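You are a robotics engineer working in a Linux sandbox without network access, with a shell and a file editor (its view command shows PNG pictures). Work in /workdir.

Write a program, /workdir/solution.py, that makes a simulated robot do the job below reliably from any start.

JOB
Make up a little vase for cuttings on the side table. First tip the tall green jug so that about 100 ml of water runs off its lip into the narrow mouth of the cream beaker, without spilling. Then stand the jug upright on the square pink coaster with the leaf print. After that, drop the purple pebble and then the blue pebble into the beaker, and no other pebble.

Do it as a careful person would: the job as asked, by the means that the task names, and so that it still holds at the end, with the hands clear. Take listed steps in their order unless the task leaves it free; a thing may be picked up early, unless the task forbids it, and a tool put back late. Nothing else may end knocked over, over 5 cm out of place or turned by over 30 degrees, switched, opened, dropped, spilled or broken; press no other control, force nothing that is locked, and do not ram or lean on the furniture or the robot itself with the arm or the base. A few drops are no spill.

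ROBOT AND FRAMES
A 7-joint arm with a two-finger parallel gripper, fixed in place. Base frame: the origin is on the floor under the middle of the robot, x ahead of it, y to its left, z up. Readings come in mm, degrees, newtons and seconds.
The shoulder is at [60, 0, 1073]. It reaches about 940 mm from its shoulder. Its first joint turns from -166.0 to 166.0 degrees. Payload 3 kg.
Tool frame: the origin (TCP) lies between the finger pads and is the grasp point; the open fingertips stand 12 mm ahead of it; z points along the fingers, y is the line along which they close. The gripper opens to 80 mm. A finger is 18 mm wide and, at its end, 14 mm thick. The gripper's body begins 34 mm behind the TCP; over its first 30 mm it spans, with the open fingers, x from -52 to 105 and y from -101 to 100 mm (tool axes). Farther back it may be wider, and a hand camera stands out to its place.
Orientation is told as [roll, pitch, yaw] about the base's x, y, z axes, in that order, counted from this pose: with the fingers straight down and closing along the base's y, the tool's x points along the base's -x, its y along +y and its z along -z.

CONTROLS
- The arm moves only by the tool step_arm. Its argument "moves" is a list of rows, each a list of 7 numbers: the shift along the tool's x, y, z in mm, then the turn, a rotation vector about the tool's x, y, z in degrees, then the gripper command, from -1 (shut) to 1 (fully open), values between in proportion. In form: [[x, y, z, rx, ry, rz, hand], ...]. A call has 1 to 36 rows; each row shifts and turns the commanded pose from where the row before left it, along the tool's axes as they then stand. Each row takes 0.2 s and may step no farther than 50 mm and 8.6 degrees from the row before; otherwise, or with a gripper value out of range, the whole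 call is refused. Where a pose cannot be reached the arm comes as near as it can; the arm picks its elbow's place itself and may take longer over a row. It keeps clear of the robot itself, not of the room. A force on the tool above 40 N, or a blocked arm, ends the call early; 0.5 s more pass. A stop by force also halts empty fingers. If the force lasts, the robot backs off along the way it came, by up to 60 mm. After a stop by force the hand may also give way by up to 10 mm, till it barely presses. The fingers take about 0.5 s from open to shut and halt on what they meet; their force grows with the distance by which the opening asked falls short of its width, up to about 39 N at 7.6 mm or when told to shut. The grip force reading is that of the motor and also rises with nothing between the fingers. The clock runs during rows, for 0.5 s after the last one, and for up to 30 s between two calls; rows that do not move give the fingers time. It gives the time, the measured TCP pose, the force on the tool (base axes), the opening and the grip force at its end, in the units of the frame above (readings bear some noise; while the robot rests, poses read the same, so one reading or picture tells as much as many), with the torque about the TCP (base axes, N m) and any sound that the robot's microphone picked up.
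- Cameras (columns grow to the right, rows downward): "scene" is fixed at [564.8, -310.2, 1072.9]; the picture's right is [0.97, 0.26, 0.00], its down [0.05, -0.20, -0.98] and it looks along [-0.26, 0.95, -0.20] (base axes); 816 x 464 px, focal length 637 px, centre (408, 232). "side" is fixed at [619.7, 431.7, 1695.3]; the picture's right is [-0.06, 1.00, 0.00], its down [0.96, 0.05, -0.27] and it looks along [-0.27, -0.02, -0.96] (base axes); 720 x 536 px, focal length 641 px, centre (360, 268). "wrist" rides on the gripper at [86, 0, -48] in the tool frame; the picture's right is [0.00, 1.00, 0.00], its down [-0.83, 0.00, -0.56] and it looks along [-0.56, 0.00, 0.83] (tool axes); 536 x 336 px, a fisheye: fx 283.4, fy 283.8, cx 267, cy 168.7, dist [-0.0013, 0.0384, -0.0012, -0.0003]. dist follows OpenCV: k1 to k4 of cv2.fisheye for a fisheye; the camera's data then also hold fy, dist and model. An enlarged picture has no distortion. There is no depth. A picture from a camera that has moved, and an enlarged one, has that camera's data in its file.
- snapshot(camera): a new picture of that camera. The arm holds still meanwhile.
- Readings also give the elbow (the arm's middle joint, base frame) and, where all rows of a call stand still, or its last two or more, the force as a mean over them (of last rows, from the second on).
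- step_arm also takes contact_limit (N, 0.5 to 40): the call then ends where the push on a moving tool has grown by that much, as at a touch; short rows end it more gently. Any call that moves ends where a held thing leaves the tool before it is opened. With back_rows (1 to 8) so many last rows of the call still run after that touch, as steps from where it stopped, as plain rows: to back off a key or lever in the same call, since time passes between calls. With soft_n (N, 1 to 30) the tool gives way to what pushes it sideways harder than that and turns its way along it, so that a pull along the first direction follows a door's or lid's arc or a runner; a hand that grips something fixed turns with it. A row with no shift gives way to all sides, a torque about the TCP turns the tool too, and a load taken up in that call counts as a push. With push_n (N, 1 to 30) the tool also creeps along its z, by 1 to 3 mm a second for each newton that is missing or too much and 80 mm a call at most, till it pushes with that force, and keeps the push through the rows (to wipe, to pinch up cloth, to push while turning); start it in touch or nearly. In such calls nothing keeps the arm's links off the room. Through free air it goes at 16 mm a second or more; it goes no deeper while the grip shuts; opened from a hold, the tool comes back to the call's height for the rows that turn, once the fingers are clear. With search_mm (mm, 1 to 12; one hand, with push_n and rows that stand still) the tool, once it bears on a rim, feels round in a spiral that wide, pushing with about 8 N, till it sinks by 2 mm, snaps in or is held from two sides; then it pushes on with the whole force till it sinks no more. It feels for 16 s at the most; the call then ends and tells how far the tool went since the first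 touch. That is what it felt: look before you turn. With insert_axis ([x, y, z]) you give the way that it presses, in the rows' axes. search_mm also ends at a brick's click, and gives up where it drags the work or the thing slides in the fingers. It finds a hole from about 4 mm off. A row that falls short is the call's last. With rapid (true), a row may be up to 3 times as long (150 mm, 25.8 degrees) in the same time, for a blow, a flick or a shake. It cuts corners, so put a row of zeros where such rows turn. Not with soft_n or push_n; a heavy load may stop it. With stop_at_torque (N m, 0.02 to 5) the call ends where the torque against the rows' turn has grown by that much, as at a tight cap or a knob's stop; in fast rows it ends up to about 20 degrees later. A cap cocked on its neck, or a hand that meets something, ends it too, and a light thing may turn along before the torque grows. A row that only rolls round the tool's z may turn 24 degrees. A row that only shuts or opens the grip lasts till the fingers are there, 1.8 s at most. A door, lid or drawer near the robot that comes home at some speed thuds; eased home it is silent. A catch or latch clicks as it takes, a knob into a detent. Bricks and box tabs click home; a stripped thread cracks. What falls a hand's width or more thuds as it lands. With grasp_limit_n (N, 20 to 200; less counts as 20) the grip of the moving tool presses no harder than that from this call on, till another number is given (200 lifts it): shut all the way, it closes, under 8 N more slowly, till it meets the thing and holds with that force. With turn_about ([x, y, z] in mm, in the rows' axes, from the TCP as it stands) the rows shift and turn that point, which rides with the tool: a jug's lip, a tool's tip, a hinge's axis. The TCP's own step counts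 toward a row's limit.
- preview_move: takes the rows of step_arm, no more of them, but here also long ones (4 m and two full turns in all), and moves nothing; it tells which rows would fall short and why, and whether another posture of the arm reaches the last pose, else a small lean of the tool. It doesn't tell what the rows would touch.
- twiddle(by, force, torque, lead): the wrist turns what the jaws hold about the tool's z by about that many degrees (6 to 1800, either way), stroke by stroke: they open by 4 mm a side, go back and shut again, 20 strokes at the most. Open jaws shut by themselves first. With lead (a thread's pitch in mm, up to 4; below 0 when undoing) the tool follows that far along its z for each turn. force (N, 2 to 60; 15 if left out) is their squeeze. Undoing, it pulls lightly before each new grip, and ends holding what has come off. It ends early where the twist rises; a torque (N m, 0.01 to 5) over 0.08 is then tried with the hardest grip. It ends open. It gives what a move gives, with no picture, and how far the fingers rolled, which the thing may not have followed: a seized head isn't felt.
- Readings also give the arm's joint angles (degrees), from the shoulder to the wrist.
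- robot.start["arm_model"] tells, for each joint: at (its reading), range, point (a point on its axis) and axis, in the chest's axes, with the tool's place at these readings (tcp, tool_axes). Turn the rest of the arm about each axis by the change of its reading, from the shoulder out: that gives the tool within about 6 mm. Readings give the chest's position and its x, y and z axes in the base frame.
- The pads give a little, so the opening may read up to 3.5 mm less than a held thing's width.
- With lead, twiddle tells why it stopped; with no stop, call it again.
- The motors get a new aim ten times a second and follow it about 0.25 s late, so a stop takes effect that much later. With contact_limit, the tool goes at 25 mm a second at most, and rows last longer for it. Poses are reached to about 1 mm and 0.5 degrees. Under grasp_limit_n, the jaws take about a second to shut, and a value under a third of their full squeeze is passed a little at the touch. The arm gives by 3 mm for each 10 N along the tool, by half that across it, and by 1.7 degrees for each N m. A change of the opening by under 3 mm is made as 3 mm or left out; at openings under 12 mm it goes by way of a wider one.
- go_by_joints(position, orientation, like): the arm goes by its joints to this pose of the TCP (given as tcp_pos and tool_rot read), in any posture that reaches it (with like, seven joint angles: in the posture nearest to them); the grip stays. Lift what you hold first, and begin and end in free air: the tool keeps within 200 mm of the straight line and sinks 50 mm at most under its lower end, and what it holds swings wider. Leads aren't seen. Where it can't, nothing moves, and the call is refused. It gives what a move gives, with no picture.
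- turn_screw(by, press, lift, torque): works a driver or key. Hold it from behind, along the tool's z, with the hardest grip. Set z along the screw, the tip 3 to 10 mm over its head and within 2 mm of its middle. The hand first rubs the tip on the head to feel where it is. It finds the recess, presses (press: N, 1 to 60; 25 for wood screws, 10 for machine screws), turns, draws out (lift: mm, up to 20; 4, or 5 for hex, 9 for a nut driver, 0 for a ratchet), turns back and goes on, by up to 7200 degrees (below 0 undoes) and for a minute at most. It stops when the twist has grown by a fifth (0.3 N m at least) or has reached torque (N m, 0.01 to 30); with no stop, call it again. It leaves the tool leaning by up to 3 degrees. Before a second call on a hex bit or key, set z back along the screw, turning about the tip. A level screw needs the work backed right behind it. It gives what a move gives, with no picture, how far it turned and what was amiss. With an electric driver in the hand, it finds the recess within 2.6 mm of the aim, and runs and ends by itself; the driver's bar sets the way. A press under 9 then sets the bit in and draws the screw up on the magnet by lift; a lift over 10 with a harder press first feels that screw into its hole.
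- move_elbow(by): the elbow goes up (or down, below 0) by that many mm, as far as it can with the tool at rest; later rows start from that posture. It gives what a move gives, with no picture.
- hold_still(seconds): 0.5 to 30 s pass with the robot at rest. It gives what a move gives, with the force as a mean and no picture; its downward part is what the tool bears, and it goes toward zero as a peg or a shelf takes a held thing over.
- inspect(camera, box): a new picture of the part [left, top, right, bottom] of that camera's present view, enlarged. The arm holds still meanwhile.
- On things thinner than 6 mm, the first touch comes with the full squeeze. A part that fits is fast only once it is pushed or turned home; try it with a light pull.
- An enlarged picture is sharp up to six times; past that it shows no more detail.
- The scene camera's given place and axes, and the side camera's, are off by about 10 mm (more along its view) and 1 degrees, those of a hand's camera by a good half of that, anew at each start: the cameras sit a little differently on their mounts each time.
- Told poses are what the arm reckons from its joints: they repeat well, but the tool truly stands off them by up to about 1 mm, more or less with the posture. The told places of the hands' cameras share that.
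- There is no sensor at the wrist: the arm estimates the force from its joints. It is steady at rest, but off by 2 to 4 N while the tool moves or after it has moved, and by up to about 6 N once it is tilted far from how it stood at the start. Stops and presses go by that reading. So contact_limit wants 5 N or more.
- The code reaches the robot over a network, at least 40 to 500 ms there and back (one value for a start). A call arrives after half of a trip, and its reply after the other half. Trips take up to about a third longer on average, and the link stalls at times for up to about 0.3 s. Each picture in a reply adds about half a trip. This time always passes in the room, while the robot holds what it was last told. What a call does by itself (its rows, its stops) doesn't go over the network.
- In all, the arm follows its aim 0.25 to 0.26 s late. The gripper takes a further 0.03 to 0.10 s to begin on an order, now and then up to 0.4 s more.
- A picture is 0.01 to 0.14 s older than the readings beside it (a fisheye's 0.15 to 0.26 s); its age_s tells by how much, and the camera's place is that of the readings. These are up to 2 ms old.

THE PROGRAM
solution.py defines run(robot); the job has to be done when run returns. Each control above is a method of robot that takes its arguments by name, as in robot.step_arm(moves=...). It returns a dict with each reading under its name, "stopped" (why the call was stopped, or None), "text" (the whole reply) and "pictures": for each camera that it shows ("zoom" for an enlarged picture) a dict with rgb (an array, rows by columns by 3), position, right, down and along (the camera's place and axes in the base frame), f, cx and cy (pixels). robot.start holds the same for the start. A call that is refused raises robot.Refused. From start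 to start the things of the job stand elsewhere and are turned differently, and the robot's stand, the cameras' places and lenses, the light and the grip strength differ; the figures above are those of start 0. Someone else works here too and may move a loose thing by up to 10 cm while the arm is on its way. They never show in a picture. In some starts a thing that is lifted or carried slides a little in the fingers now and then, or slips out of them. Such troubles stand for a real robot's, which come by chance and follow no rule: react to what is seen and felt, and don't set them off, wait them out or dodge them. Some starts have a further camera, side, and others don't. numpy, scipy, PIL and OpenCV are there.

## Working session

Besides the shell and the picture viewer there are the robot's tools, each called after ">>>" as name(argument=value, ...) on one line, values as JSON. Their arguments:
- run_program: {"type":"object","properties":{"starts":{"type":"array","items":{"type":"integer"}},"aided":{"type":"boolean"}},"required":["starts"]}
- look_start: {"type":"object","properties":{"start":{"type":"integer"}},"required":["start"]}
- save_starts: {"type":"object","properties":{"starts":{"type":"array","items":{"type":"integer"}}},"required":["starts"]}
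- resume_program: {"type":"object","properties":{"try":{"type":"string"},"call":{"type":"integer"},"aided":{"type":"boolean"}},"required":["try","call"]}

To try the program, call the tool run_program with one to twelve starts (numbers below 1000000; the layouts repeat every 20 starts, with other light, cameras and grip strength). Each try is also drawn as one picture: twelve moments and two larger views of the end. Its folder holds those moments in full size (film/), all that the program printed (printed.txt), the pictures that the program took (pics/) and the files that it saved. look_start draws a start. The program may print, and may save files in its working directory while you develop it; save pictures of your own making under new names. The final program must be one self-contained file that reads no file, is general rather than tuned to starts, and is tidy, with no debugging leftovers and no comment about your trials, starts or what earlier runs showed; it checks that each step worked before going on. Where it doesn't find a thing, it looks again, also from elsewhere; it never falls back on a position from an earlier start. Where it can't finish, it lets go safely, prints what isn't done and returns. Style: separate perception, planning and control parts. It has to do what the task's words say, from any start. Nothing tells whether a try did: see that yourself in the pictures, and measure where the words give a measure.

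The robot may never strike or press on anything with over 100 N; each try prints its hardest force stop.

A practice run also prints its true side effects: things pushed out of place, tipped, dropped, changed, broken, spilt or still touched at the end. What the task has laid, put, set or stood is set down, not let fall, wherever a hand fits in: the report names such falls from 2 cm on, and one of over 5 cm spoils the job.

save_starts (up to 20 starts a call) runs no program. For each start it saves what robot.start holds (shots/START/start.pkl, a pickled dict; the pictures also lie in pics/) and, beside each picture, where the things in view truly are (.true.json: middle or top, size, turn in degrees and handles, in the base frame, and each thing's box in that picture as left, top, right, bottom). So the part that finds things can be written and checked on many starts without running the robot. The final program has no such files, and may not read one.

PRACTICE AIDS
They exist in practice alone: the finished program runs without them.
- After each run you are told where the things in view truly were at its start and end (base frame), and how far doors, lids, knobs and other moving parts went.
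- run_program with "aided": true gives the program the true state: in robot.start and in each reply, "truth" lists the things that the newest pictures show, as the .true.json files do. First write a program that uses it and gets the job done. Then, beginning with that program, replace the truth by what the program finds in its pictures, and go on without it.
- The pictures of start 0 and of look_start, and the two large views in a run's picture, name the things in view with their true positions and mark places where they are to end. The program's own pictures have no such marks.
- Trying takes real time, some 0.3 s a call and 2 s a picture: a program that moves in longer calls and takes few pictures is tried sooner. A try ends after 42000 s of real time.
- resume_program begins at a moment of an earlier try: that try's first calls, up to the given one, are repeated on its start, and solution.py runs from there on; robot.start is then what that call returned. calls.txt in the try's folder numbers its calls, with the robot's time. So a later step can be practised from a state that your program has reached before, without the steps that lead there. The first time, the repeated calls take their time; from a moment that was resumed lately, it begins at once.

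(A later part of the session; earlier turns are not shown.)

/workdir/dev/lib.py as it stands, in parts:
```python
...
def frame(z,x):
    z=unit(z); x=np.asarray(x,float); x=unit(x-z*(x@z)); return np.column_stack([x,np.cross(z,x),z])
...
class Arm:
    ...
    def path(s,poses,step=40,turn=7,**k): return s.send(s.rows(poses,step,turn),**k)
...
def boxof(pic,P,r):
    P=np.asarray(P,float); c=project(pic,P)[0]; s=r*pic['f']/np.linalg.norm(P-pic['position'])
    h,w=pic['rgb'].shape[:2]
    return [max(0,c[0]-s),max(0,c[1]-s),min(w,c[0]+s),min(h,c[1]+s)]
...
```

View /workdir/tmp/a.png

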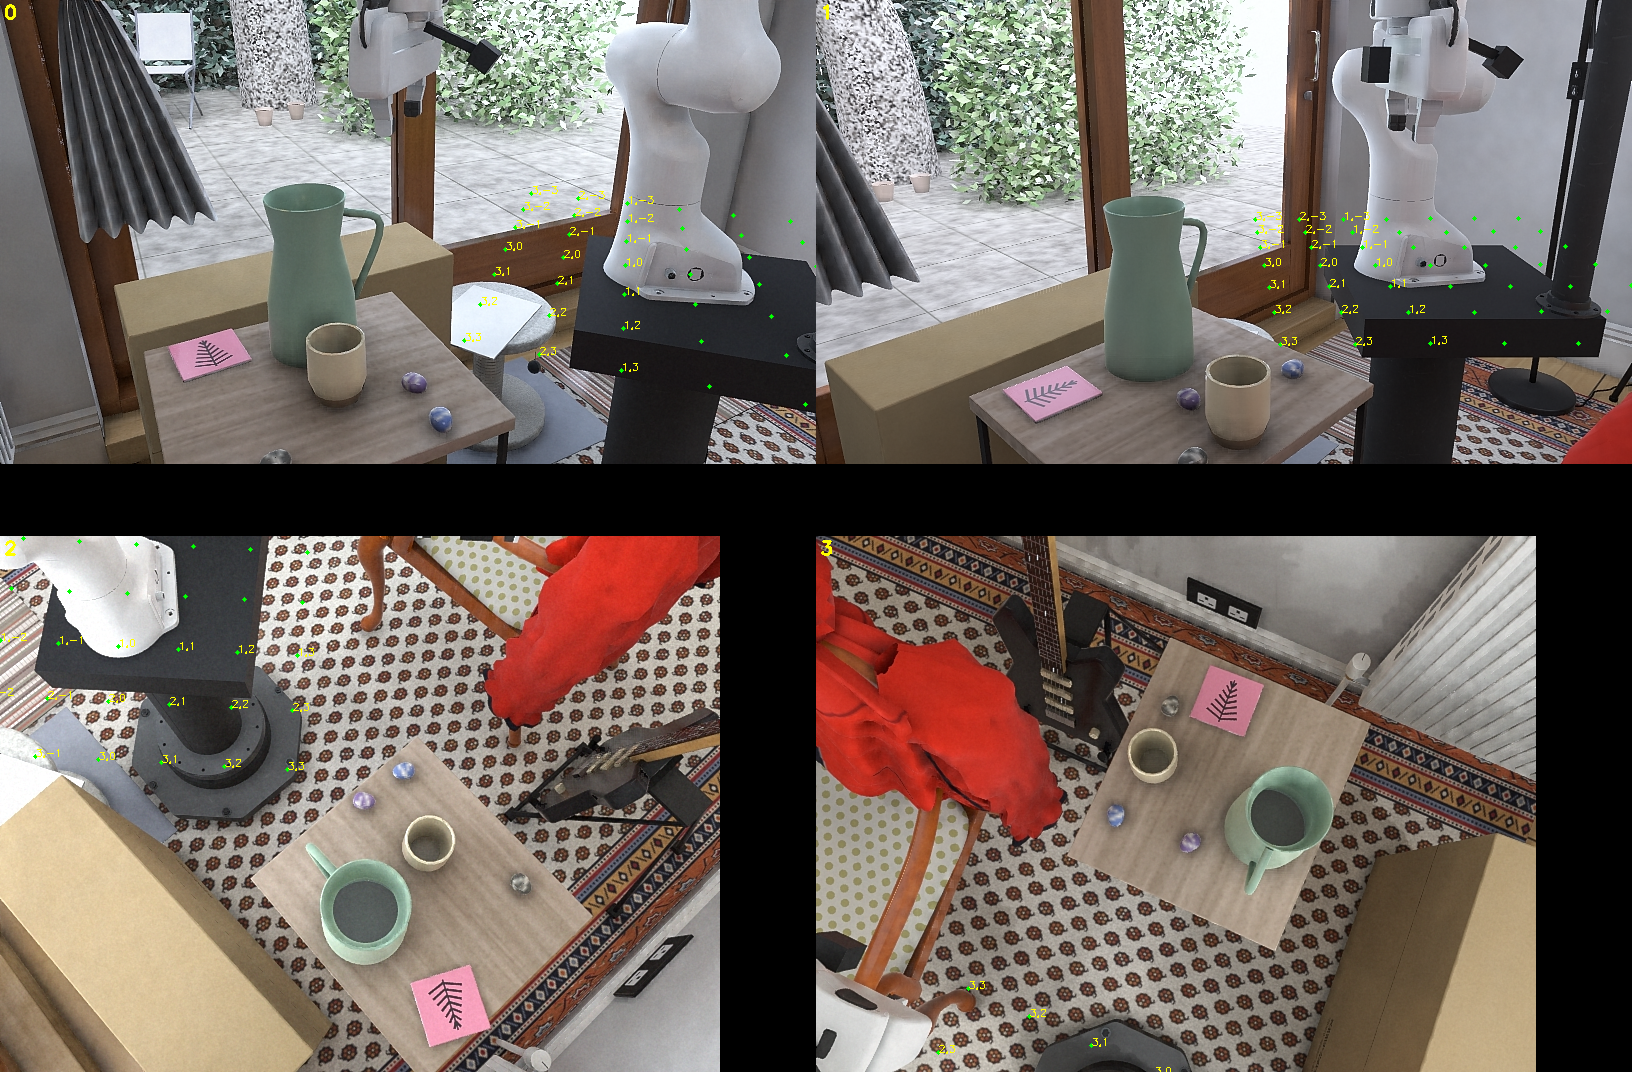

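```bash
cd /workdir; mkdir -p dev/parts
cat > dev/parts/a_base.py <<'E'
"""Pour 100 ml from the jug into the beaker, stand the jug on the coaster, drop in two pebbles.

Lengths are in mm, angles in degrees, and poses are 4 x 4 matrices in the robot's base frame.
"""
import cv2
import numpy as np
from scipy.ndimage import gaussian_filter1d, map_coordinates
from scipy.optimize import brentq, least_squares
from scipy.spatial.transform import Rotation

# ---------------------------------------------------------------------------------------------
# Geometry and the shapes of the things
# ---------------------------------------------------------------------------------------------

AHEAD, LEFT, UP = np.eye(3)
TOOL_DOWN = np.diag([-1.0, 1.0, -1.0])

# The jug's frame: origin in the middle of its foot, x toward the handle. Profiles are (r, z).
JUG_WALL = np.array([[65.0, 2.0], [62.0, 82.0], [45.0, 172.0], [55.0, 230.0]])
JUG_HANDLE = np.array([[70, 197], [96, 191], [105, 183], [111.5, 173], [109, 156], [98, 135], [81, 97]])
HANDLE_RADIUS = 6.3
HANDLE_SLOPE = -27.0
HANDLE_GRIP = np.array([91.1, 0.0, 179.4])
JUG_HEIGHT, JUG_RADIUS = 230.0, 65.0
LIP = np.array([-55.0, 0.0, JUG_HEIGHT])
TOE = np.array([-JUG_RADIUS, 0.0, 0.0])

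BEAKER_HEIGHT, BEAKER_RADIUS = 85.0, 38.0
COASTER_HEIGHT, COASTER_SIDE = 5.0, 95.0
PEBBLE_SIZE = np.array([36.0, 27.0, 19.0])

TARGET_ML = 100.0


class Trouble(Exception):
    """A step did not work out."""


def unit(v):
    return v / np.linalg.norm(v, axis=-1, keepdims=True)


def heading(degrees):
    a = np.radians(degrees)
    return np.stack([np.cos(a), np.sin(a), np.zeros_like(a)], axis=-1)


def bearing(v):
    return float(np.degrees(np.arctan2(v[1], v[0])))


def wrap(degrees):
    return (degrees + 180.0) % 360.0 - 180.0


def gap(a, b):
    """Distance between two points as seen from above."""
    return float(np.hypot(a[0] - b[0], a[1] - b[1]))


def spin(vector):
    """Rotation matrix of a rotation vector in degrees."""
    return Rotation.from_rotvec(np.radians(vector)).as_matrix()


def spin_vector(matrix):
    return np.degrees(Rotation.from_matrix(matrix).as_rotvec())


def axes_from(z, x):
    z = unit(z)
    x = unit(x - z * (x @ z))
    return np.column_stack([x, np.cross(z, x), z])


def pose(axes, at, point=np.zeros(3)):
    """The pose with these axes that has its own `point` at the place `at`."""
    result = np.eye(4)
    result[:3, :3], result[:3, 3] = axes, at - axes @ point
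    return result


def standing(at, yaw):
    return pose(spin(UP * yaw), at)


def apply(transform, points):
    return points @ transform[:3, :3].T + transform[:3, 3]


def inverse(transform):
    return np.linalg.inv(transform)


def shifted(transform, by):
    return pose(transform[:3, :3], place(transform) + by)


def backed(tool, distance):
    """The tool's pose drawn back along its fingers."""
    return shifted(tool, -distance * tool[:3, 2])


def place(transform):
    return transform[:3, 3]


def yaw_of(transform):
    return bearing(transform[:3, 0])


def tilt_of(transform):
    return float(np.degrees(np.arccos(np.clip(transform[2, 2], -1, 1))))


E
cat > dev/parts/c_planning.py <<'E'
# ---------------------------------------------------------------------------------------------
# Planning
# ---------------------------------------------------------------------------------------------

CAMERA_ON_TOOL = pose(axes_from(np.array([-0.562, 0.0, 0.827]), LEFT), np.array([86.0, 0.0, -48.0]))
HANDLE_OPENING, PEBBLE_OPENING = 34.0, 48.0

# Balls (x, y, z, radius) that enclose the palm, its block, the camera and the wrist.
HAND_BALLS = np.array([[0, y, z, 25] for y in np.linspace(-78, 78, 7) for z in (-57, -85)]
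                      + [[-36, 0, -64, 20], [-36, 0, -88, 20], [88, 0, -58, 26], [55, 0, -80, 20]]
                      + [[0, 0, z, 50] for z in (-135, -175, -215)], dtype=float)
STAND_LOW, STAND_HIGH = np.array([-200.0, -135.0, 0.0]), np.array([175.0, 235.0, 745.0])


def handle_grip():
    """The tool in the jug's frame: it pinches the handle's top arm from above and below.

    The arm crosses the pads diagonally, for the longest bearing, and close to the handle's
    corner, so that the lower arm leans on a finger once the jug is tipped.
    """
    outward = spin(-LEFT * HANDLE_SLOPE) @ AHEAD
    axes = axes_from(-LEFT - outward, outward - LEFT)
    return backed(pose(axes, HANDLE_GRIP), 2.5)


def tipped(point, at, toward, tilt):
    """The jug tipped toward a bearing, with its own `point` at the place `at`."""
    return pose(spin(UP * (toward + 180)) @ spin(-LEFT * tilt), at, point)


def camera_pose(eye, target, top_toward):
    """The tool's pose whose camera looks from `eye` at `target`, its picture's top toward a bearing."""
    return pose(axes_from(target - eye, heading(top_toward - 90)), eye) @ inverse(CAMERA_ON_TOOL)


def hand_down(at, camera_toward):
    return pose(axes_from(-UP, heading(camera_toward)), at)


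def lift_off(jug):
    """Jug poses that tip it on its toe before lifting, so that the table bears it while it hangs worst."""
    toward = yaw_of(jug) + 180
    toe = apply(jug, TOE)
    return [tipped(TOE, toe - heading(toward) * back + UP * up, toward, tilt)
            for back, up, tilt in ((20, 0, 14), (20, 50, 25), (20, 130, 40))]


def set_down(spot, handle):
    """Jug poses from the carrying height until it stands on `spot`."""
    toe = apply(standing(spot, handle), TOE)
    return [tipped(TOE, toe + UP * up, handle + 180, tilt)
            for up, tilt in ((130, 40), (45, 20), (4, 12), (2, 0), (-1, 0))]


def pouring(beaker, toward, tilt, above):
    """The jug with its lip over the near side of the beaker's mouth."""
    return tipped(LIP, place(beaker) + UP * (BEAKER_HEIGHT + above) - heading(toward) * 20, toward, tilt)


def peeking(spot, toward, ahead, aside, tilt):
    """The jug held so that the hand's camera sees `spot` past its left side."""
    return tipped(LIP, spot + heading(toward) * ahead + heading(toward - 90) * aside + UP * 200, toward, tilt)


class Kinematics:
    """The arm's joints, from the model that the robot gives."""

    def __init__(self, start):
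        model = start["arm_model"]
        chest = pose(np.array(start["chest axes"], dtype=float).T, np.array(start["chest position"], dtype=float))
        self.zero = np.array(model["at"], dtype=float)
        self.low, self.high = np.array(model["range"], dtype=float).T
        self.points = apply(chest, np.array(model["point"], dtype=float))
        self.axes = unit(np.array(model["axis"], dtype=float)) @ chest[:3, :3].T
        tool_axes = Rotation.from_matrix(np.array(model["tool_axes"]).T).as_matrix()
        self.tool = chest @ pose(tool_axes, np.array(model["tcp"], dtype=float))

    def forward(self, joints):
        """The tool's pose, and a point and the axis of each joint."""
        chain, points, axes = np.eye(4), [], []
        for turn, point, axis in zip(spin(self.axes * (joints - self.zero)[:, None]), self.points, self.axes):
            points.append(apply(chain, point))
            axes.append(chain[:3, :3] @ axis)
            chain = chain @ pose(turn, point, point)
        return chain @ self.tool, np.array(points), np.array(axes)

    def solve(self, target, joints, rounds=24):
        """Joint angles near `joints` for a pose, and their room to the limits (below 0: out of reach)."""
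        middle, half = (self.high + self.low) / 2, (self.high - self.low) / 2
        for left in range(rounds, 0, -1):
            tool, points, axes = self.forward(joints)
            miss = np.r_[(place(target) - place(tool)) / 300,
                         np.radians(spin_vector(target[:3, :3] @ tool[:3, :3].T))]
            jacobian = np.vstack([np.cross(axes, place(tool) - points).T / 300, axes.T])
            pseudo = jacobian.T @ np.linalg.inv(jacobian @ jacobian.T + 1e-3 * np.eye(6))
            centring = -0.3 * ((joints - middle) / half) ** 5 * (left > 5)
            step = pseudo @ miss + (np.eye(7) - pseudo @ jacobian) @ centring
            step *= 0.35 / max(0.35, np.abs(step).max())
            joints = np.clip(joints + np.degrees(step), self.low, self.high)
        error = 300 * np.linalg.norm(miss)
        return joints, -error if error > 1.5 else float(np.minimum(joints - self.low, self.high - joints).min())


class Planner:
    """Chooses among poses by the room that they leave to the joints' limits and to the things."""

    def __init__(self, start):
        self.arm = Kinematics(start)
        self.shoulder = self.arm.points[1]

    def outward(self, point):
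        return bearing(point - self.shoulder)

    def within_reach(self, point, reach):
        """The point, drawn toward the shoulder if it lies farther out than `reach`."""
        return point - heading(self.outward(point)) * max(0.0, gap(point, self.shoulder) - reach)

    def posture(self, tool):
        """Joint angles and their room for a pose, with the hand either level or pointing down."""
        outward = self.outward(place(tool))
        if tool[2, 2] > -0.7 or abs(tool[2, 1]) > 0.45:
            guess = [outward - 40, 45, 20, 125, 90, 95, -100]
        else:
            guess = [outward, 20, 0, 105, 0, 55, wrap(outward + 180 - yaw_of(tool))]
        return self.arm.solve(tool, np.array(guess, dtype=float))

    def room(self, tool, table, posts, opening=None, jug=None):
        """A score for a pose: up to 40 with room all round, below 0 if it touches or is out of reach.

        `posts` are upright cylinders (foot, radius, height); `jug` is the pose of a carried jug.
        """
        joints, margin = self.posture(tool)
        if margin < 0:
            return margin - 100
        _, points, _ = self.arm.forward(joints)
        centres = [apply(tool, HAND_BALLS[:, :3]), np.linspace(points[5], points[3], 4)]
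        radii = [HAND_BALLS[:, 3], np.full(4, 60.0)]
        above_table = (np.vstack(centres)[:, 2] - np.hstack(radii)).min() - table
        if opening is not None:
            fingers = np.array([[0, side * (opening / 2 + out), z] for side in (-1, 1) for out, z in ((8, 2), (13, -20))])
            centres.append(apply(tool, fingers))
            radii.append([10, 14, 10, 14])
        if jug is not None:
            centres.append(apply(jug, UP * 30 + np.zeros((1, 3))))
            radii.append([JUG_RADIUS + 5])
        centres, radii = np.vstack(centres), np.hstack(radii)
        distances = [np.linalg.norm(centres - np.clip(centres, STAND_LOW, STAND_HIGH), axis=1)]
        for foot, radius, height in posts:
            distances.append(np.hypot(np.maximum(0, np.hypot(*(centres - foot)[:, :2].T) - radius),
                                      np.maximum(0, centres[:, 2] - foot[2] - height)))
        return min(40.0, 2.5 * margin, 2 * above_table, (np.array(distances) - radii).min())

    def handle_room(self, jug, posts):
        grip = jug @ handle_grip()
        return min(self.room(tool, place(jug)[2], posts) for tool in (grip, backed(grip, 35)))

    def best_handle(self, spot, posts, offsets, liked):
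        """The handle's bearing at which a jug on `spot` is best held, and its score."""
        outward = self.outward(spot)
        return max(((outward + offset, self.handle_room(standing(spot, outward + offset), posts)
                     - 0.15 * abs(offset - liked)) for offset in offsets), key=lambda choice: choice[1])

    def jug_turn(self, jug, beaker, posts):
        """By how much to turn the jug where it stands before its handle can be taken."""
        offset = (yaw_of(jug) - self.outward(place(jug))) % 360
        if 160 <= offset <= 245 and self.handle_room(jug, posts) > 15:
            return 0.0
        handle, score = self.best_handle(place(jug), posts, range(170, 250, 15), 205)
        if score < 0:
            raise Trouble("there is no room to take the jug's handle")
        turn = wrap(handle - yaw_of(jug))
        to_beaker = (bearing(place(beaker) - place(jug)) - yaw_of(jug)) * np.sign(turn) % 360
        if gap(place(jug), place(beaker)) < 135 and to_beaker < abs(turn) and abs(turn) > 70:
            turn -= 360 * np.sign(turn)
        return turn if abs(turn) > 5 else 0.0

    def pour_bearing(self, beaker, held):
        """The bearing toward which the jug is best tipped over the beaker."""
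        def score(toward):
            jugs = (pouring(beaker, toward, 76, 15), pouring(beaker, toward, 97, 5),
                    peeking(place(beaker), toward, 45, 105, 74))
            return min(self.room(jug @ inverse(held), place(beaker)[2], [], jug=jug) for jug in jugs)

        outward = self.outward(place(beaker))
        best, toward = max((score(outward + offset) - 0.15 * abs(offset - 15), outward + offset)
                           for offset in range(-5, 60, 10))
        if best < -5:
            raise Trouble("the jug cannot be tipped over the beaker")
        return toward

    def pebble_grip(self, pebble, posts):
        """The tool's pose at a pebble: across its width if there is room, else turned or leaning."""
        table, outward = place(pebble)[2], self.outward(place(pebble))
        best, best_score = None, -np.inf
        for lean in (0, 18, -18, 32, -32):
            for turn, cost in ((0, 0), (180, 0), (90, 9), (270, 9), (20, 5), (-20, 5), (160, 5), (200, 5)):
                yaw = yaw_of(pebble) + turn
                cost += 0.3 * abs(lean) + 0.02 * abs(wrap(yaw - outward - 180))
                if 25 - cost <= best_score:
                    continue
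                tool = pose(hand_down(UP, yaw)[:3, :3] @ spin(LEFT * lean), place(pebble), UP * 12)
                tool = shifted(tool, UP * (2.5 + 9 * abs(np.sin(np.radians(lean)))))
                tool[:2, 3] = apply(pebble, np.zeros(3))[:2] - 3 * tool[:2, 2]
                score = min(25, *(self.room(backed(tool, back), table - 50, posts, PEBBLE_OPENING + 9 * (turn % 180 == 90))
                                  for back in (0, 50))) - cost
                if score > best_score:
                    best, best_score = tool, score
        if best_score < -15:
            raise Trouble("there is no room to take the pebble")
        return best

    def pebble_drop(self, beaker, tool, posts):
        """The tool's pose with the fingertips just over the beaker's mouth, turned as little as need be."""
        spot = place(beaker) + UP * (BEAKER_HEIGHT + 18)
        drops = [(hand_down(spot, yaw_of(tool) + turn), turn) for turn in (0, 30, -30, 60, -60, 90, -90)]
        return max(drops, key=lambda drop: self.room(drop[0], place(beaker)[2], posts) - 0.1 * abs(drop[1])
                   - 99 * (abs(wrap(yaw_of(tool) - self.outward(spot) - 180) + drop[1]) > 165))[0]


E
cat > dev/parts/d_control.py <<'E'
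# ---------------------------------------------------------------------------------------------
# Control
# ---------------------------------------------------------------------------------------------

ROW_SECONDS, MAX_ROWS, FULL_OPENING = 0.2, 36, 80.0


class Arm:
    """Moves the tool through poses and keeps the latest readings."""

    def __init__(self, robot):
        self.robot = robot
        self.readings = robot.start
        self.command = 1.0

    @property
    def tool(self):
        axes = Rotation.from_euler("xyz", self.readings["tool_rot"], degrees=True).as_matrix() @ TOOL_DOWN
        return pose(axes, np.array(self.readings["tcp_pos"], dtype=float))

    @property
    def opening(self):
        return self.readings["opening"]

    def row(self, start, end):
        step = inverse(start) @ end
        return [float(v) for v in (*place(step), *spin_vector(step[:3, :3]), self.command)]

    def leg(self, start, end, speed, turn_rate, pivot):
        """The poses, one to a row, that carry the tool's point `pivot` in a straight line."""
        turn = spin_vector(start[:3, :3].T @ end[:3, :3])
        first, last = apply(start, pivot), apply(end, pivot)
        length = np.linalg.norm(last - first)
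        swing = np.radians(np.linalg.norm(turn)) * np.linalg.norm(pivot)
        count = max(1, int(np.ceil(max(length / speed, np.linalg.norm(turn) / turn_rate,
                                       (length + swing) / 240) / ROW_SECONDS - 1e-6)))
        return [pose(start[:3, :3] @ spin(turn * part), first + (last - first) * part, pivot)
                for part in np.arange(1, count + 1) / count]

    def follow(self, poses, **options):
        """Runs through poses, one to a row."""
        poses = [self.tool, *poses]
        rows = [self.row(start, end) for start, end in zip(poses, poses[1:])]
        for first in range(0, len(rows), MAX_ROWS):
            self.readings = self.robot.step_arm(moves=rows[first:first + MAX_ROWS], **options)
            if self.readings["stopped"]:
                raise Trouble(self.readings["stopped"])

    def move(self, *targets, speed=200.0, turn_rate=40.0, pivot=np.zeros(3), exact=False):
        """Goes through the targets and checks that it arrived; with `exact` it trims what is left."""
        poses = [self.tool]
        for target in targets:
            poses += self.leg(poses[-1], target, speed, turn_rate, pivot)
        self.follow(poses[1:])
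        if self.miss(targets[-1]) > (1.2 if exact else 5.0):
            self.follow(self.leg(self.tool, targets[-1], speed / 2, turn_rate / 2, pivot))
        if self.miss(targets[-1]) > 10.0:
            raise Trouble("the arm fell short of its aim")

    def miss(self, target):
        step = inverse(self.tool) @ target
        return max(np.linalg.norm(place(step)), 2 * np.linalg.norm(spin_vector(step[:3, :3])))

    def swing(self, target, joints):
        """Goes by the joints, for large turns of the hand in free air."""
        angles = Rotation.from_matrix(target[:3, :3] @ TOOL_DOWN.T).as_euler("xyz", degrees=True)
        self.readings = self.robot.go_by_joints(position=place(target).tolist(), orientation=angles.tolist(),
                                                like=joints.tolist())
        if self.readings["stopped"]:
            raise Trouble(self.readings["stopped"])

    def set_opening(self, opening):
        """Sets the opening that the fingers take during the next move."""
        self.command = 2 * opening / FULL_OPENING - 1

    def grip(self, opening, rows=4, **options):
        self.set_opening(opening)
        self.follow([self.tool] * rows, **options)

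    def rest(self, seconds):
        self.readings = self.robot.hold_still(seconds=seconds)


E
cat > dev/aided_job.py <<'E'
import os,pickle,json
def T(rep,name):
    return [t for t in rep['truth'] if name in t['name']]
def true_jug(t):
    h=heading(t['yaw']+90.); c=np.array(t['centre'],float)-26.5*h; c[2]=t['foot_top_z'][0]
    return standing(c,t['yaw']+90.)
def true_thing(t):
    return standing(np.array([*t['centre'][:2],t['foot_top_z'][0]],float),t['yaw'])
def run(robot):
    arm=Arm(robot); pl=Planner(robot.start); log=[]; W={}
    def upd(rep):
        for t in rep['truth']:
            if 'jug' in t['name'] and t['tilt']<2 and t['foot_top_z'][0]<697: W['jug']=true_jug(t)
            if 'beaker' in t['name']: W['beaker']=true_thing(t)
            if 'coaster' in t['name']: W['coaster']=true_thing(t)
        if len(T(rep,'pebble'))>=2: W['peb']=[true_thing(t) for t in T(rep,'pebble')]
    def snap(tag,zoom=None,r=60):
        rep=robot.snapshot(camera='wrist'); pic=rep['pictures']['wrist']; upd(rep)
        e=dict(tag=tag,pic=pic,truth=rep['truth'],tool=arm.tool,q=arm.readings['joint angles'],opening=arm.opening,force=arm.readings['gripper_force'])
        if zoom is not None:
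            import sys; sys.path.insert(0,'/workdir/dev'); import lib
            e['zoom']=robot.inspect(camera='wrist',box=[int(v) for v in lib.boxof(pic,zoom,r)])['pictures']['zoom']
        log.append(e); pickle.dump(log,open('log.pkl','wb'))
    upd(robot.start); peb0=list(W['peb'])
    J=place(W['jug']); table=J[2]; out=pl.outward(J)
    def look(eye,target,top,tag,**k):
        arm.move(camera_pose(eye,target,top)); snap(tag,**k)
    try:
        arm.move(shifted(arm.tool,UP*(table+470-place(arm.tool)[2])))
        e=pl.within_reach(J,640)+UP*540; look(e,e-UP,out,'A')
        mid=(J+place(W['beaker'])+place(W['coaster']))/3; e=pl.within_reach(mid,620)
        look(e+UP*470,e,out+85,'B'); look(e+UP*470,e,out-85,'C')
        arm.move(hand_down(pl.within_reach(mid-heading(out)*100,560)+UP*400,out+180)); snap('D')
        J=place(W['jug'])
        look(J+UP*400-heading(out)*115,J+UP*150,out,'E',zoom=J+UP*170,r=75)
        look(pl.within_reach(J,700)+UP*420,J,out,'F')
        posts=lambda:[(place(W['beaker']),BEAKER_RADIUS,BEAKER_HEIGHT)]+[(place(p),18,19) for p in W['peb']]
        turn=pl.jug_turn(W['jug'],W['beaker'],posts())
        if turn:
            J=place(W['jug']); y=out+180-turn/2
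            arm.set_opening(40); arm.move(hand_down(J+UP*330,y),hand_down(J+UP*275,y)); snap('T0')
            arm.move(hand_down(J+UP*222,y),speed=80); arm.grip(80,5); o=arm.opening; f=arm.readings['force'][2]
            arm.move(pose(hand_down(J,y+turn/2)[:3,:3],place(arm.tool)),pose(hand_down(J,y+turn)[:3,:3],place(arm.tool)),turn_rate=35)
            arm.grip(40); arm.move(hand_down(J+UP*330,y+turn)); want=yaw_of(W['jug'])+turn
            look(pl.within_reach(J,700)+UP*420,J,out,'F2'); print('turn',round(turn),'o',o,'Fz',f,'left',round(wrap(want-yaw_of(W['jug']))),round(gap(J,place(W['jug']))))
        g=W['jug']@handle_grip(); pre=shifted(backed(g,75),UP*15); high=shifted(pre,UP*230)
        arm.set_opening(HANDLE_OPENING); arm.move(shifted(arm.tool,UP*50)); arm.swing(high,pl.posture(high)[0]); snap('H')
        arm.move(pre); snap('P'); g=W['jug']@handle_grip()
        arm.move(backed(g,30),g,speed=70,exact=True); snap('G0'); jug=W['jug']
        arm.grip(0,6); snap('G1'); held=inverse(arm.tool)@jug; F=arm.readings['gripper_force']
        def carry(*jugs,**k): arm.move(*[j@inverse(held) for j in jugs],pivot=apply(held,TOE),**k)
        L=lift_off(jug); carry(L[0],speed=50,turn_rate=15); fz=arm.readings['force'][2]; snap('L0'); carry(*L[1:],speed=90,turn_rate=20); snap('L1')
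        az=pl.pour_bearing(W['beaker'],held); B=place(W['beaker'])
        carry(peeking(B,az,45,105,74),speed=100,turn_rate=20); snap('K',zoom=B+UP*70,r=62)
        carry(pouring(W['beaker'],az,74,100),pouring(W['beaker'],az,75,30),speed=90); snap('Q'); oq=arm.opening
        carry(pouring(W['beaker'],az,72,115),speed=90)
        C=place(W['coaster']); az2=pl.outward(C)+5
        carry(peeking(C,az2,-60,200,70),speed=110,turn_rate=20); snap('KC'); C=place(W['coaster'])+UP*5
        hp,sc=pl.best_handle(C,posts(),range(150,235,15),185); S=set_down(C,hp)
        carry(*S[:2],speed=100,turn_rate=20); snap('S1'); carry(*S[2:],speed=40,turn_rate=12); fz2=arm.readings['force'][2]; snap('S2')
        arm.grip(HANDLE_OPENING); g=arm.tool; arm.move(backed(g,30),shifted(backed(g,75),UP*15),speed=80); snap('R')
        arm.move(shifted(arm.tool,UP*230))
        print('F',F,'oq',oq,'fz',fz,fz2,'az',round(az-pl.outward(B)),'hp',round(hp-pl.outward(C)),round(sc),'off',round(gap(C,place(W['jug']))))
        e=pl.within_reach(C-heading(pl.outward(C))*170,620); v=camera_pose(e+UP*520,e,pl.outward(e)); arm.swing(v,pl.posture(v)[0]); snap('V')
        for k in range(2):
            p=min(W['peb'],key=lambda q:gap(place(q),place(peb0[k]))); P=place(p); B=place(W['beaker'])
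            arm.set_opening(PEBBLE_OPENING); look(pl.within_reach(P,650)+UP*370,P,pl.outward(P),'N%d'%k,zoom=P,r=60)
            p=min(W['peb'],key=lambda q:gap(place(q),P)); P=place(p)
            J=W['jug']; jp=[(place(J),65,230),(apply(J,AHEAD*95),24,200)]
            others=[(place(q),17,19) for q in W['peb'] if gap(place(q),P)>5 and gap(place(q),B)>40]
            g=pl.pebble_grip(p,jp+others+[(B,BEAKER_RADIUS,BEAKER_HEIGHT)])
            arm.move(shifted(backed(g,60),UP*200),shifted(backed(g,60),UP*40)); snap('M%d'%k)
            arm.move(backed(g,60),g,speed=90,exact=True); arm.grip(0,5); o=arm.opening
            arm.move(backed(g,50),shifted(backed(g,50),UP*60),speed=110); snap('U%d'%k)
            d=pl.pebble_drop(W['beaker'],arm.tool,jp); arm.move(shifted(d,UP*20),speed=110); snap('O%d'%k)
            arm.move(d,speed=60); o2=arm.opening; arm.grip(o2+10); arm.move(shifted(d,UP*170))
            print('peb',k,'lean',round(180-tilt_of(g)),'yaw',round(wrap(yaw_of(g)-yaw_of(p))),o,o2,end='; ')
            look(pl.within_reach(B,700)+UP*370,B,pl.outward(B),'Z%d'%k,zoom=B+UP*50,r=62)
    except Trouble as e:
        print('TROUBLE',log[-1]['tag'] if log else '',e,arm.readings['joint angles'],arm.readings['text'][:200])
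E
cat dev/parts/a_base.py dev/parts/c_planning.py dev/parts/d_control.py dev/aided_job.py > solution.py
cat > dev/plantest.py <<'E'
import sys,time,pickle,json,numpy as np
sys.path.insert(0,'/workdir')
from solution import *
for s in range(20):
    st=pickle.load(open('/workdir/shots/%d/start.pkl'%s,'rb'))
    rep={'truth':sum([json.load(open('/workdir/shots/%d/pics/000_%s.true.json'%(s,c)))['things'] for c in ('side','scene')],[])}
    pl=Planner(st); t=time.time()
    jug=true_jug(T(rep,'jug')[0]); bk=true_thing(T(rep,'beaker')[0]); co=true_thing(T(rep,'coaster')[0]); pb=[true_thing(t) for t in T(rep,'pebble')[:2]]
    posts=[(place(bk),38,85)]+[(place(p),18,19) for p in pb]
    turn=pl.jug_turn(jug,bk,posts); j2=standing(place(jug),yaw_of(jug)+turn)
    held=inverse(handle_grip()); az=pl.pour_bearing(bk,held)
    C=place(co)+UP*5; hp,sc=pl.best_handle(C,posts,range(150,235,15),185)
    m=[round(pl.posture(j@handle_grip())[1]) for j in lift_off(j2)+[pouring(bk,az,97,5),peeking(place(bk),az,45,105,74),peeking(place(co),pl.outward(C)+5,-60,200,70)]+set_down(C,hp)[:2]]
    J=standing(C,hp); jp=[(C,65,230),(apply(J,AHEAD*95),24,200)]; o=[]
    for k in (0,1):
        g=pl.pebble_grip(pb[k],jp+[(place(bk),38,85),(place(pb[1-k]),17,19)]); d=pl.pebble_drop(bk,g,jp)
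        o+=[round(180-tilt_of(g)),round(wrap(yaw_of(g)-yaw_of(pb[k]))),round(pl.room(g,640,jp+[(place(bk),38,85)],48)),round(pl.room(d,690,jp))]
    print(s,'turn',round(turn),round(pl.handle_room(j2,posts)),'az',round(az-pl.outward(place(bk))),'hp',round(hp-pl.outward(C)),round(sc),m,o,round(time.time()-t,1))
print(pl.arm.points.round(), handle_grip().round(2))
E
python3 dev/plantest.py
```

```text
0 turn 0 40 az 15 hp 180 39 [46, 48, 59, 60, 68, 64, 46, 47] [0, 0, 39, 38, 18, 160, 24, 38] 0.4
1 turn 0 40 az 15 hp 180 39 [39, 39, 49, 67, 67, 63, 44, 46] [0, 0, 40, 16, 0, 90, 17, 22] 0.6
2 turn 0 40 az 15 hp 180 39 [48, 50, 60, 59, 67, 68, 52, 51] [18, 0, 35, 40, 0, 0, 14, 38] 0.8
3 turn 0 40 az 15 hp 180 39 [48, 51, 63, 64, 64, 61, 40, 44] [0, -160, 32, 20, 0, -180, 20, 18] 0.4
4 turn -175 40 az 15 hp 180 39 [32, 30, 36, 56, 64, 63, 66, 55] [18, 20, 12, 30, 0, -180, 40, 40] 0.7
5 turn 0 40 az 15 hp 180 39 [31, 29, 35, 38, 47, 51, 61, 46] [0, -20, -1, 40, 0, -160, 40, 40] 0.7
6 turn -161 40 az 15 hp 180 39 [52, 52, 61, 69, 70, 57, 18, 40] [0, 180, 16, 40, 18, 180, 22, 40] 0.6
7 turn -173 40 az 25 hp 180 39 [27, 24, 29, 40, 53, 50, 59, 45] [0, -160, 32, 37, 0, -90, 35, 40] 0.6
8 turn 0 40 az 15 hp 180 39 [51, 58, 62, 69, 69, 56, -5, 40] [0, 20, 13, 40, 0, -90, 40, 40] 0.7
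9 turn 0 40 az 15 hp 180 39 [54, 55, 64, 64, 72, 70, 55, 53] [0, 0, 40, 39, 0, -180, 40, 40] 0.3
10 turn 0 40 az 25 hp 180 39 [36, 35, 43, 30, 44, 63, 66, 55] [0, 0, 40, 40, 0, -90, 27, 40] 0.4Traceback (most recent call last):
  File "/workdir/dev/plantest.py", line 16, in <module>
    g=pl.pebble_grip(pb[k],jp+[(place(bk),38,85),(place(pb[1-k]),17,19)]); d=pl.pebble_drop(bk,g,jp)
  File "/workdir/solution.py", line 324, in pebble_grip
    raise Trouble("there is no room to take the pebble")
solution.Trouble: there is no room to take the pebble
```

```bash
cd /workdir; python3 - <<'E'
import sys,time,pickle,json,numpy as np
sys.path.insert(0,'/workdir')
from solution import *
for s in (11,5,9,12,7):
    st=pickle.load(open('/workdir/shots/%d/start.pkl'%s,'rb'))
    rep={'truth':sum([json.load(open('/workdir/shots/%d/pics/000_%s.true.json'%(s,c)))['things'] for c in ('side','scene')],[])}
    pl=Planner(st); bk=true_thing(T(rep,'beaker')[0]); co=true_thing(T(rep,'coaster')[0]); pb=[true_thing(t) for t in T(rep,'pebble')[:2]]
    F=inverse(standing(place(co),pl.outward(place(co))))
    print(s,'beaker',place(F@bk).round()[:2],[(place(F@p).round()[:2],round(yaw_of(F@p))) for p in pb])
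E
```

```text
11 beaker [-187.  123.] [(array([-91., 107.]), 177), (array([-312.,  126.]), 25)]
5 beaker [-156.  201.] [(array([-140.,  116.]), -87), (array([-299.,  127.]), 15)]
9 beaker [-138.  141.] [(array([-214.,   -7.]), -162), (array([-285.,  108.]), -16)]
12 beaker [-229.  174.] [(array([-92., 166.]), 6), (array([-142.,   62.]), -28)]
7 beaker [-154.  151.] [(array([-303.,   45.]), 120), (array([-233.,   52.]), -54)]
```

```bash
cd /workdir; python3 - <<'E'
s=open('dev/parts/c_planning.py').read()
s=s.replace("((130, 40), (45, 20), (4, 12), (2, 0), (-1, 0))","((130, 26), (45, 18), (4, 12), (2, 0), (-1, 0))")
s=s.replace("""            distances.append(np.hypot(np.maximum(0, np.hypot(*(centres - foot)[:, :2].T) - radius),
                                      np.maximum(0, centres[:, 2] - foot[2] - height)))
""","""            x, y, z = (centres - foot).T
            distances.append(np.hypot(np.maximum(0, np.hypot(x, y) - radius), z - np.clip(z, 0, height)))
""")
s=s.replace('''class Kinematics:''','''def jug_posts(jug):
    """Upright cylinders (foot, radius, height) that enclose the standing jug."""
    return [(apply(jug, np.array([out, 0.0, up])), radius, height) for out, up, radius, height in
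            ((0, 0, 65, 100), (0, 100, 56, 130), (78, 60, 14, 145), (103, 125, 15, 75))]


def beaker_post(beaker):
    return place(beaker), BEAKER_RADIUS, BEAKER_HEIGHT


def pebble_post(pebble):
    return place(pebble), 16.0, PEBBLE_SIZE[2]


class Kinematics:''')
a=s.index('    def best_handle'); b=s.index('    def jug_turn')
s=s[:a]+'''    def best_handle(self, spot, posts, offsets, liked, keep_off=()):
        """The handle's bearing at which a jug on `spot` is best held, and its score.

        The handle is kept away from the points `keep_off`, where the hand has to get later.
        """
        def score(offset):
            jug = standing(spot, self.outward(spot) + offset)
            crowding = sum(max(0, 170 - gap(apply(jug, HANDLE_GRIP), point)) for point in keep_off)
            return self.handle_room(jug, posts) - 0.15 * abs(offset - liked) - 0.2 * crowding

        offset = max(offsets, key=score)
        return self.outward(spot) + offset, self.handle_room(standing(spot, self.outward(spot) + offset), posts)

'''+s[b:]
a=s.index('    def pebble_grip'); b=s.index('    def pebble_drop')
s=s[:a]+'''    def pebble_grip(self, pebble, posts):
        """The tool's pose at a pebble: across its width if there is room, else turned or leaning."""
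        table, inward = place(pebble)[2], self.outward(place(pebble)) + 180
        choices = sorted((12 * abs(np.sin(np.radians(turn))) + 3 * abs(np.sin(np.radians(2 * turn))) + 0.3 * abs(lean)
                          + 0.02 * abs(wrap(yaw_of(pebble) + turn - inward)), turn, lean)
                         for turn in range(0, 360, 15) for lean in (0, 16, -16, 32, -32))
        best, best_score = None, -np.inf
        for cost, turn, lean in choices:
            if 22 - cost <= best_score:
                break
            axes = hand_down(UP, yaw_of(pebble) + turn)[:3, :3] @ spin(LEFT * lean)
            lowest = 12 * np.cos(np.radians(lean)) + 9 * abs(np.sin(np.radians(lean)))
            tool = pose(axes, place(pebble) + UP * (lowest + 2.5) - 5 * axes[:, 2] * [1, 1, 0])
            room = min(self.room(backed(tool, back), table - 50, posts, PEBBLE_OPENING) for back in (0, 50))
            score = min(22, room, 3 * room) - cost
            if score > best_score:
                best, best_score = tool, score
        if best_score < -35:
            raise Trouble("there is no room to take the pebble")
        return best

'''+s[b:]
s=s.replace("HANDLE_OPENING, PEBBLE_OPENING = 34.0, 48.0","HANDLE_OPENING, PEBBLE_OPENING = 34.0, 50.0")
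open('dev/parts/c_planning.py','w').write(s)
s=open('dev/aided_job.py').read()
s=s.replace("range(150,235,15),185)","range(150,245,15),185,[place(p) for p in peb0[:2]])").replace("jp=[(place(J),65,230),(apply(J,AHEAD*95),24,200)]","jp=jug_posts(J)")
open('dev/aided_job.py','w').write(s)
s=open('dev/plantest.py').read()
s=s.replace("range(150,235,15),185)","range(150,245,15),185,[place(p) for p in pb])").replace("jp=[(C,65,230),(apply(J,AHEAD*95),24,200)]","jp=jug_posts(J)").replace("print(pl.arm.points.round(), handle_grip().round(2))","")
open('dev/plantest.py','w').write(s)
E
cat dev/parts/a_base.py dev/parts/c_planning.py dev/parts/d_control.py dev/aided_job.py > solution.py; python3 dev/plantest.py
```

```text
0 turn 0 40 az 15 hp 180 40 [46, 48, 59, 60, 68, 64, 55, 48] [0, 0, 39, 40, 0, 150, 21, 40] 0.4
1 turn 0 40 az 15 hp 195 40 [39, 39, 49, 67, 67, 63, 47, 41] [0, 0, 40, 40, 0, 60, 26, 40] 0.6
2 turn 0 40 az 15 hp 180 40 [48, 50, 60, 59, 67, 68, 59, 51] [16, 0, 34, 40, 0, 0, 14, 40] 1.0
3 turn 0 40 az 15 hp 195 40 [48, 51, 63, 64, 64, 61, 43, 38] [0, -165, 26, 40, 0, -180, 20, 40] 0.3
4 turn -175 40 az 15 hp 210 40 [32, 30, 36, 56, 64, 63, 58, 50] [16, -135, 22, 40, 0, -180, 40, 40] 0.9
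5 turn 0 40 az 15 hp 210 40 [31, 29, 35, 38, 47, 51, 67, 60] [16, 0, 13, 40, 0, 180, 19, 40] 0.7
6 turn -161 40 az 15 hp 195 40 [52, 52, 61, 69, 70, 57, 37, 33] [0, -165, 31, 40, 16, 180, 20, 40] 0.5
7 turn -173 40 az 25 hp 195 40 [27, 24, 29, 40, 53, 50, 54, 53] [0, -165, 32, 40, 0, -90, 35, 40] 0.8
8 turn 0 40 az 15 hp 195 40 [51, 58, 62, 69, 69, 56, 36, 32] [0, 15, 12, 40, 0, 150, 29, 40] 0.8
9 turn 0 40 az 15 hp 210 40 [54, 55, 64, 64, 72, 70, 47, 39] [0, 0, 40, 40, 0, -180, 40, 40] 0.4
10 turn 0 40 az 25 hp 180 40 [36, 35, 43, 30, 44, 63, 56, 55] [0, 0, 40, 40, 0, -90, 27, 40] 0.6
11 turn -76 40 az 15 hp 210 40 [50, 50, 58, 58, 66, 67, 41, 34] [0, -180, 4, 40, 0, -180, 36, 40] 1.2
12 turn 0 40 az 15 hp 195 40 [50, 58, 61, 69, 70, 54, 28, 28] [16, 0, 20, 40, 0, -165, 29, 40] 0.5
13 turn 173 40 az 15 hp 195 40 [56, 61, 70, 53, 61, 58, 39, 34] [0, 0, 30, 40, 0, 0, 5, 40] 0.9
14 turn -162 40 az 15 hp 180 40 [54, 55, 63, 65, 65, 55, 44, 39] [0, -180, 40, 40, 16, -180, 27, 40] 0.4
15 turn 0 40 az 15 hp 180 40 [39, 38, 46, 43, 52, 61, 56, 54] [16, -180, 30, 40, 0, 0, 37, 40] 0.4
16 turn 163 40 az 15 hp 195 40 [49, 48, 56, 60, 68, 63, 46, 40] [0, 135, 14, 40, 0, -30, 31, 40] 1.3
17 turn 0 40 az 15 hp 195 40 [46, 47, 58, 60, 69, 70, 56, 48] [0, -105, 25, 40, 16, 45, 29, 40] 1.4
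18 turn -78 40 az 15 hp 180 40 [44, 43, 50, 64, 72, 70, 59, 56] [0, 0, 40, 38, 0, 0, 40, 38] 0.4
19 turn -174 40 az 15 hp 195 40 [49, 48, 56, 64, 72, 64, 49, 42] [0, -15, 22, 40, 0, 0, 40, 40] 0.5
```

```bash
cd /workdir; sed -i 's/score = min(22, room, 3 \* room) - cost/score = min(22, room, 2 * room - 12) - cost/; s/if best_score < -35:/if best_score < -45:/' dev/parts/c_planning.py; cat dev/parts/a_base.py dev/parts/c_planning.py dev/parts/d_control.py dev/aided_job.py > solution.py
```

```text
(no output)
```

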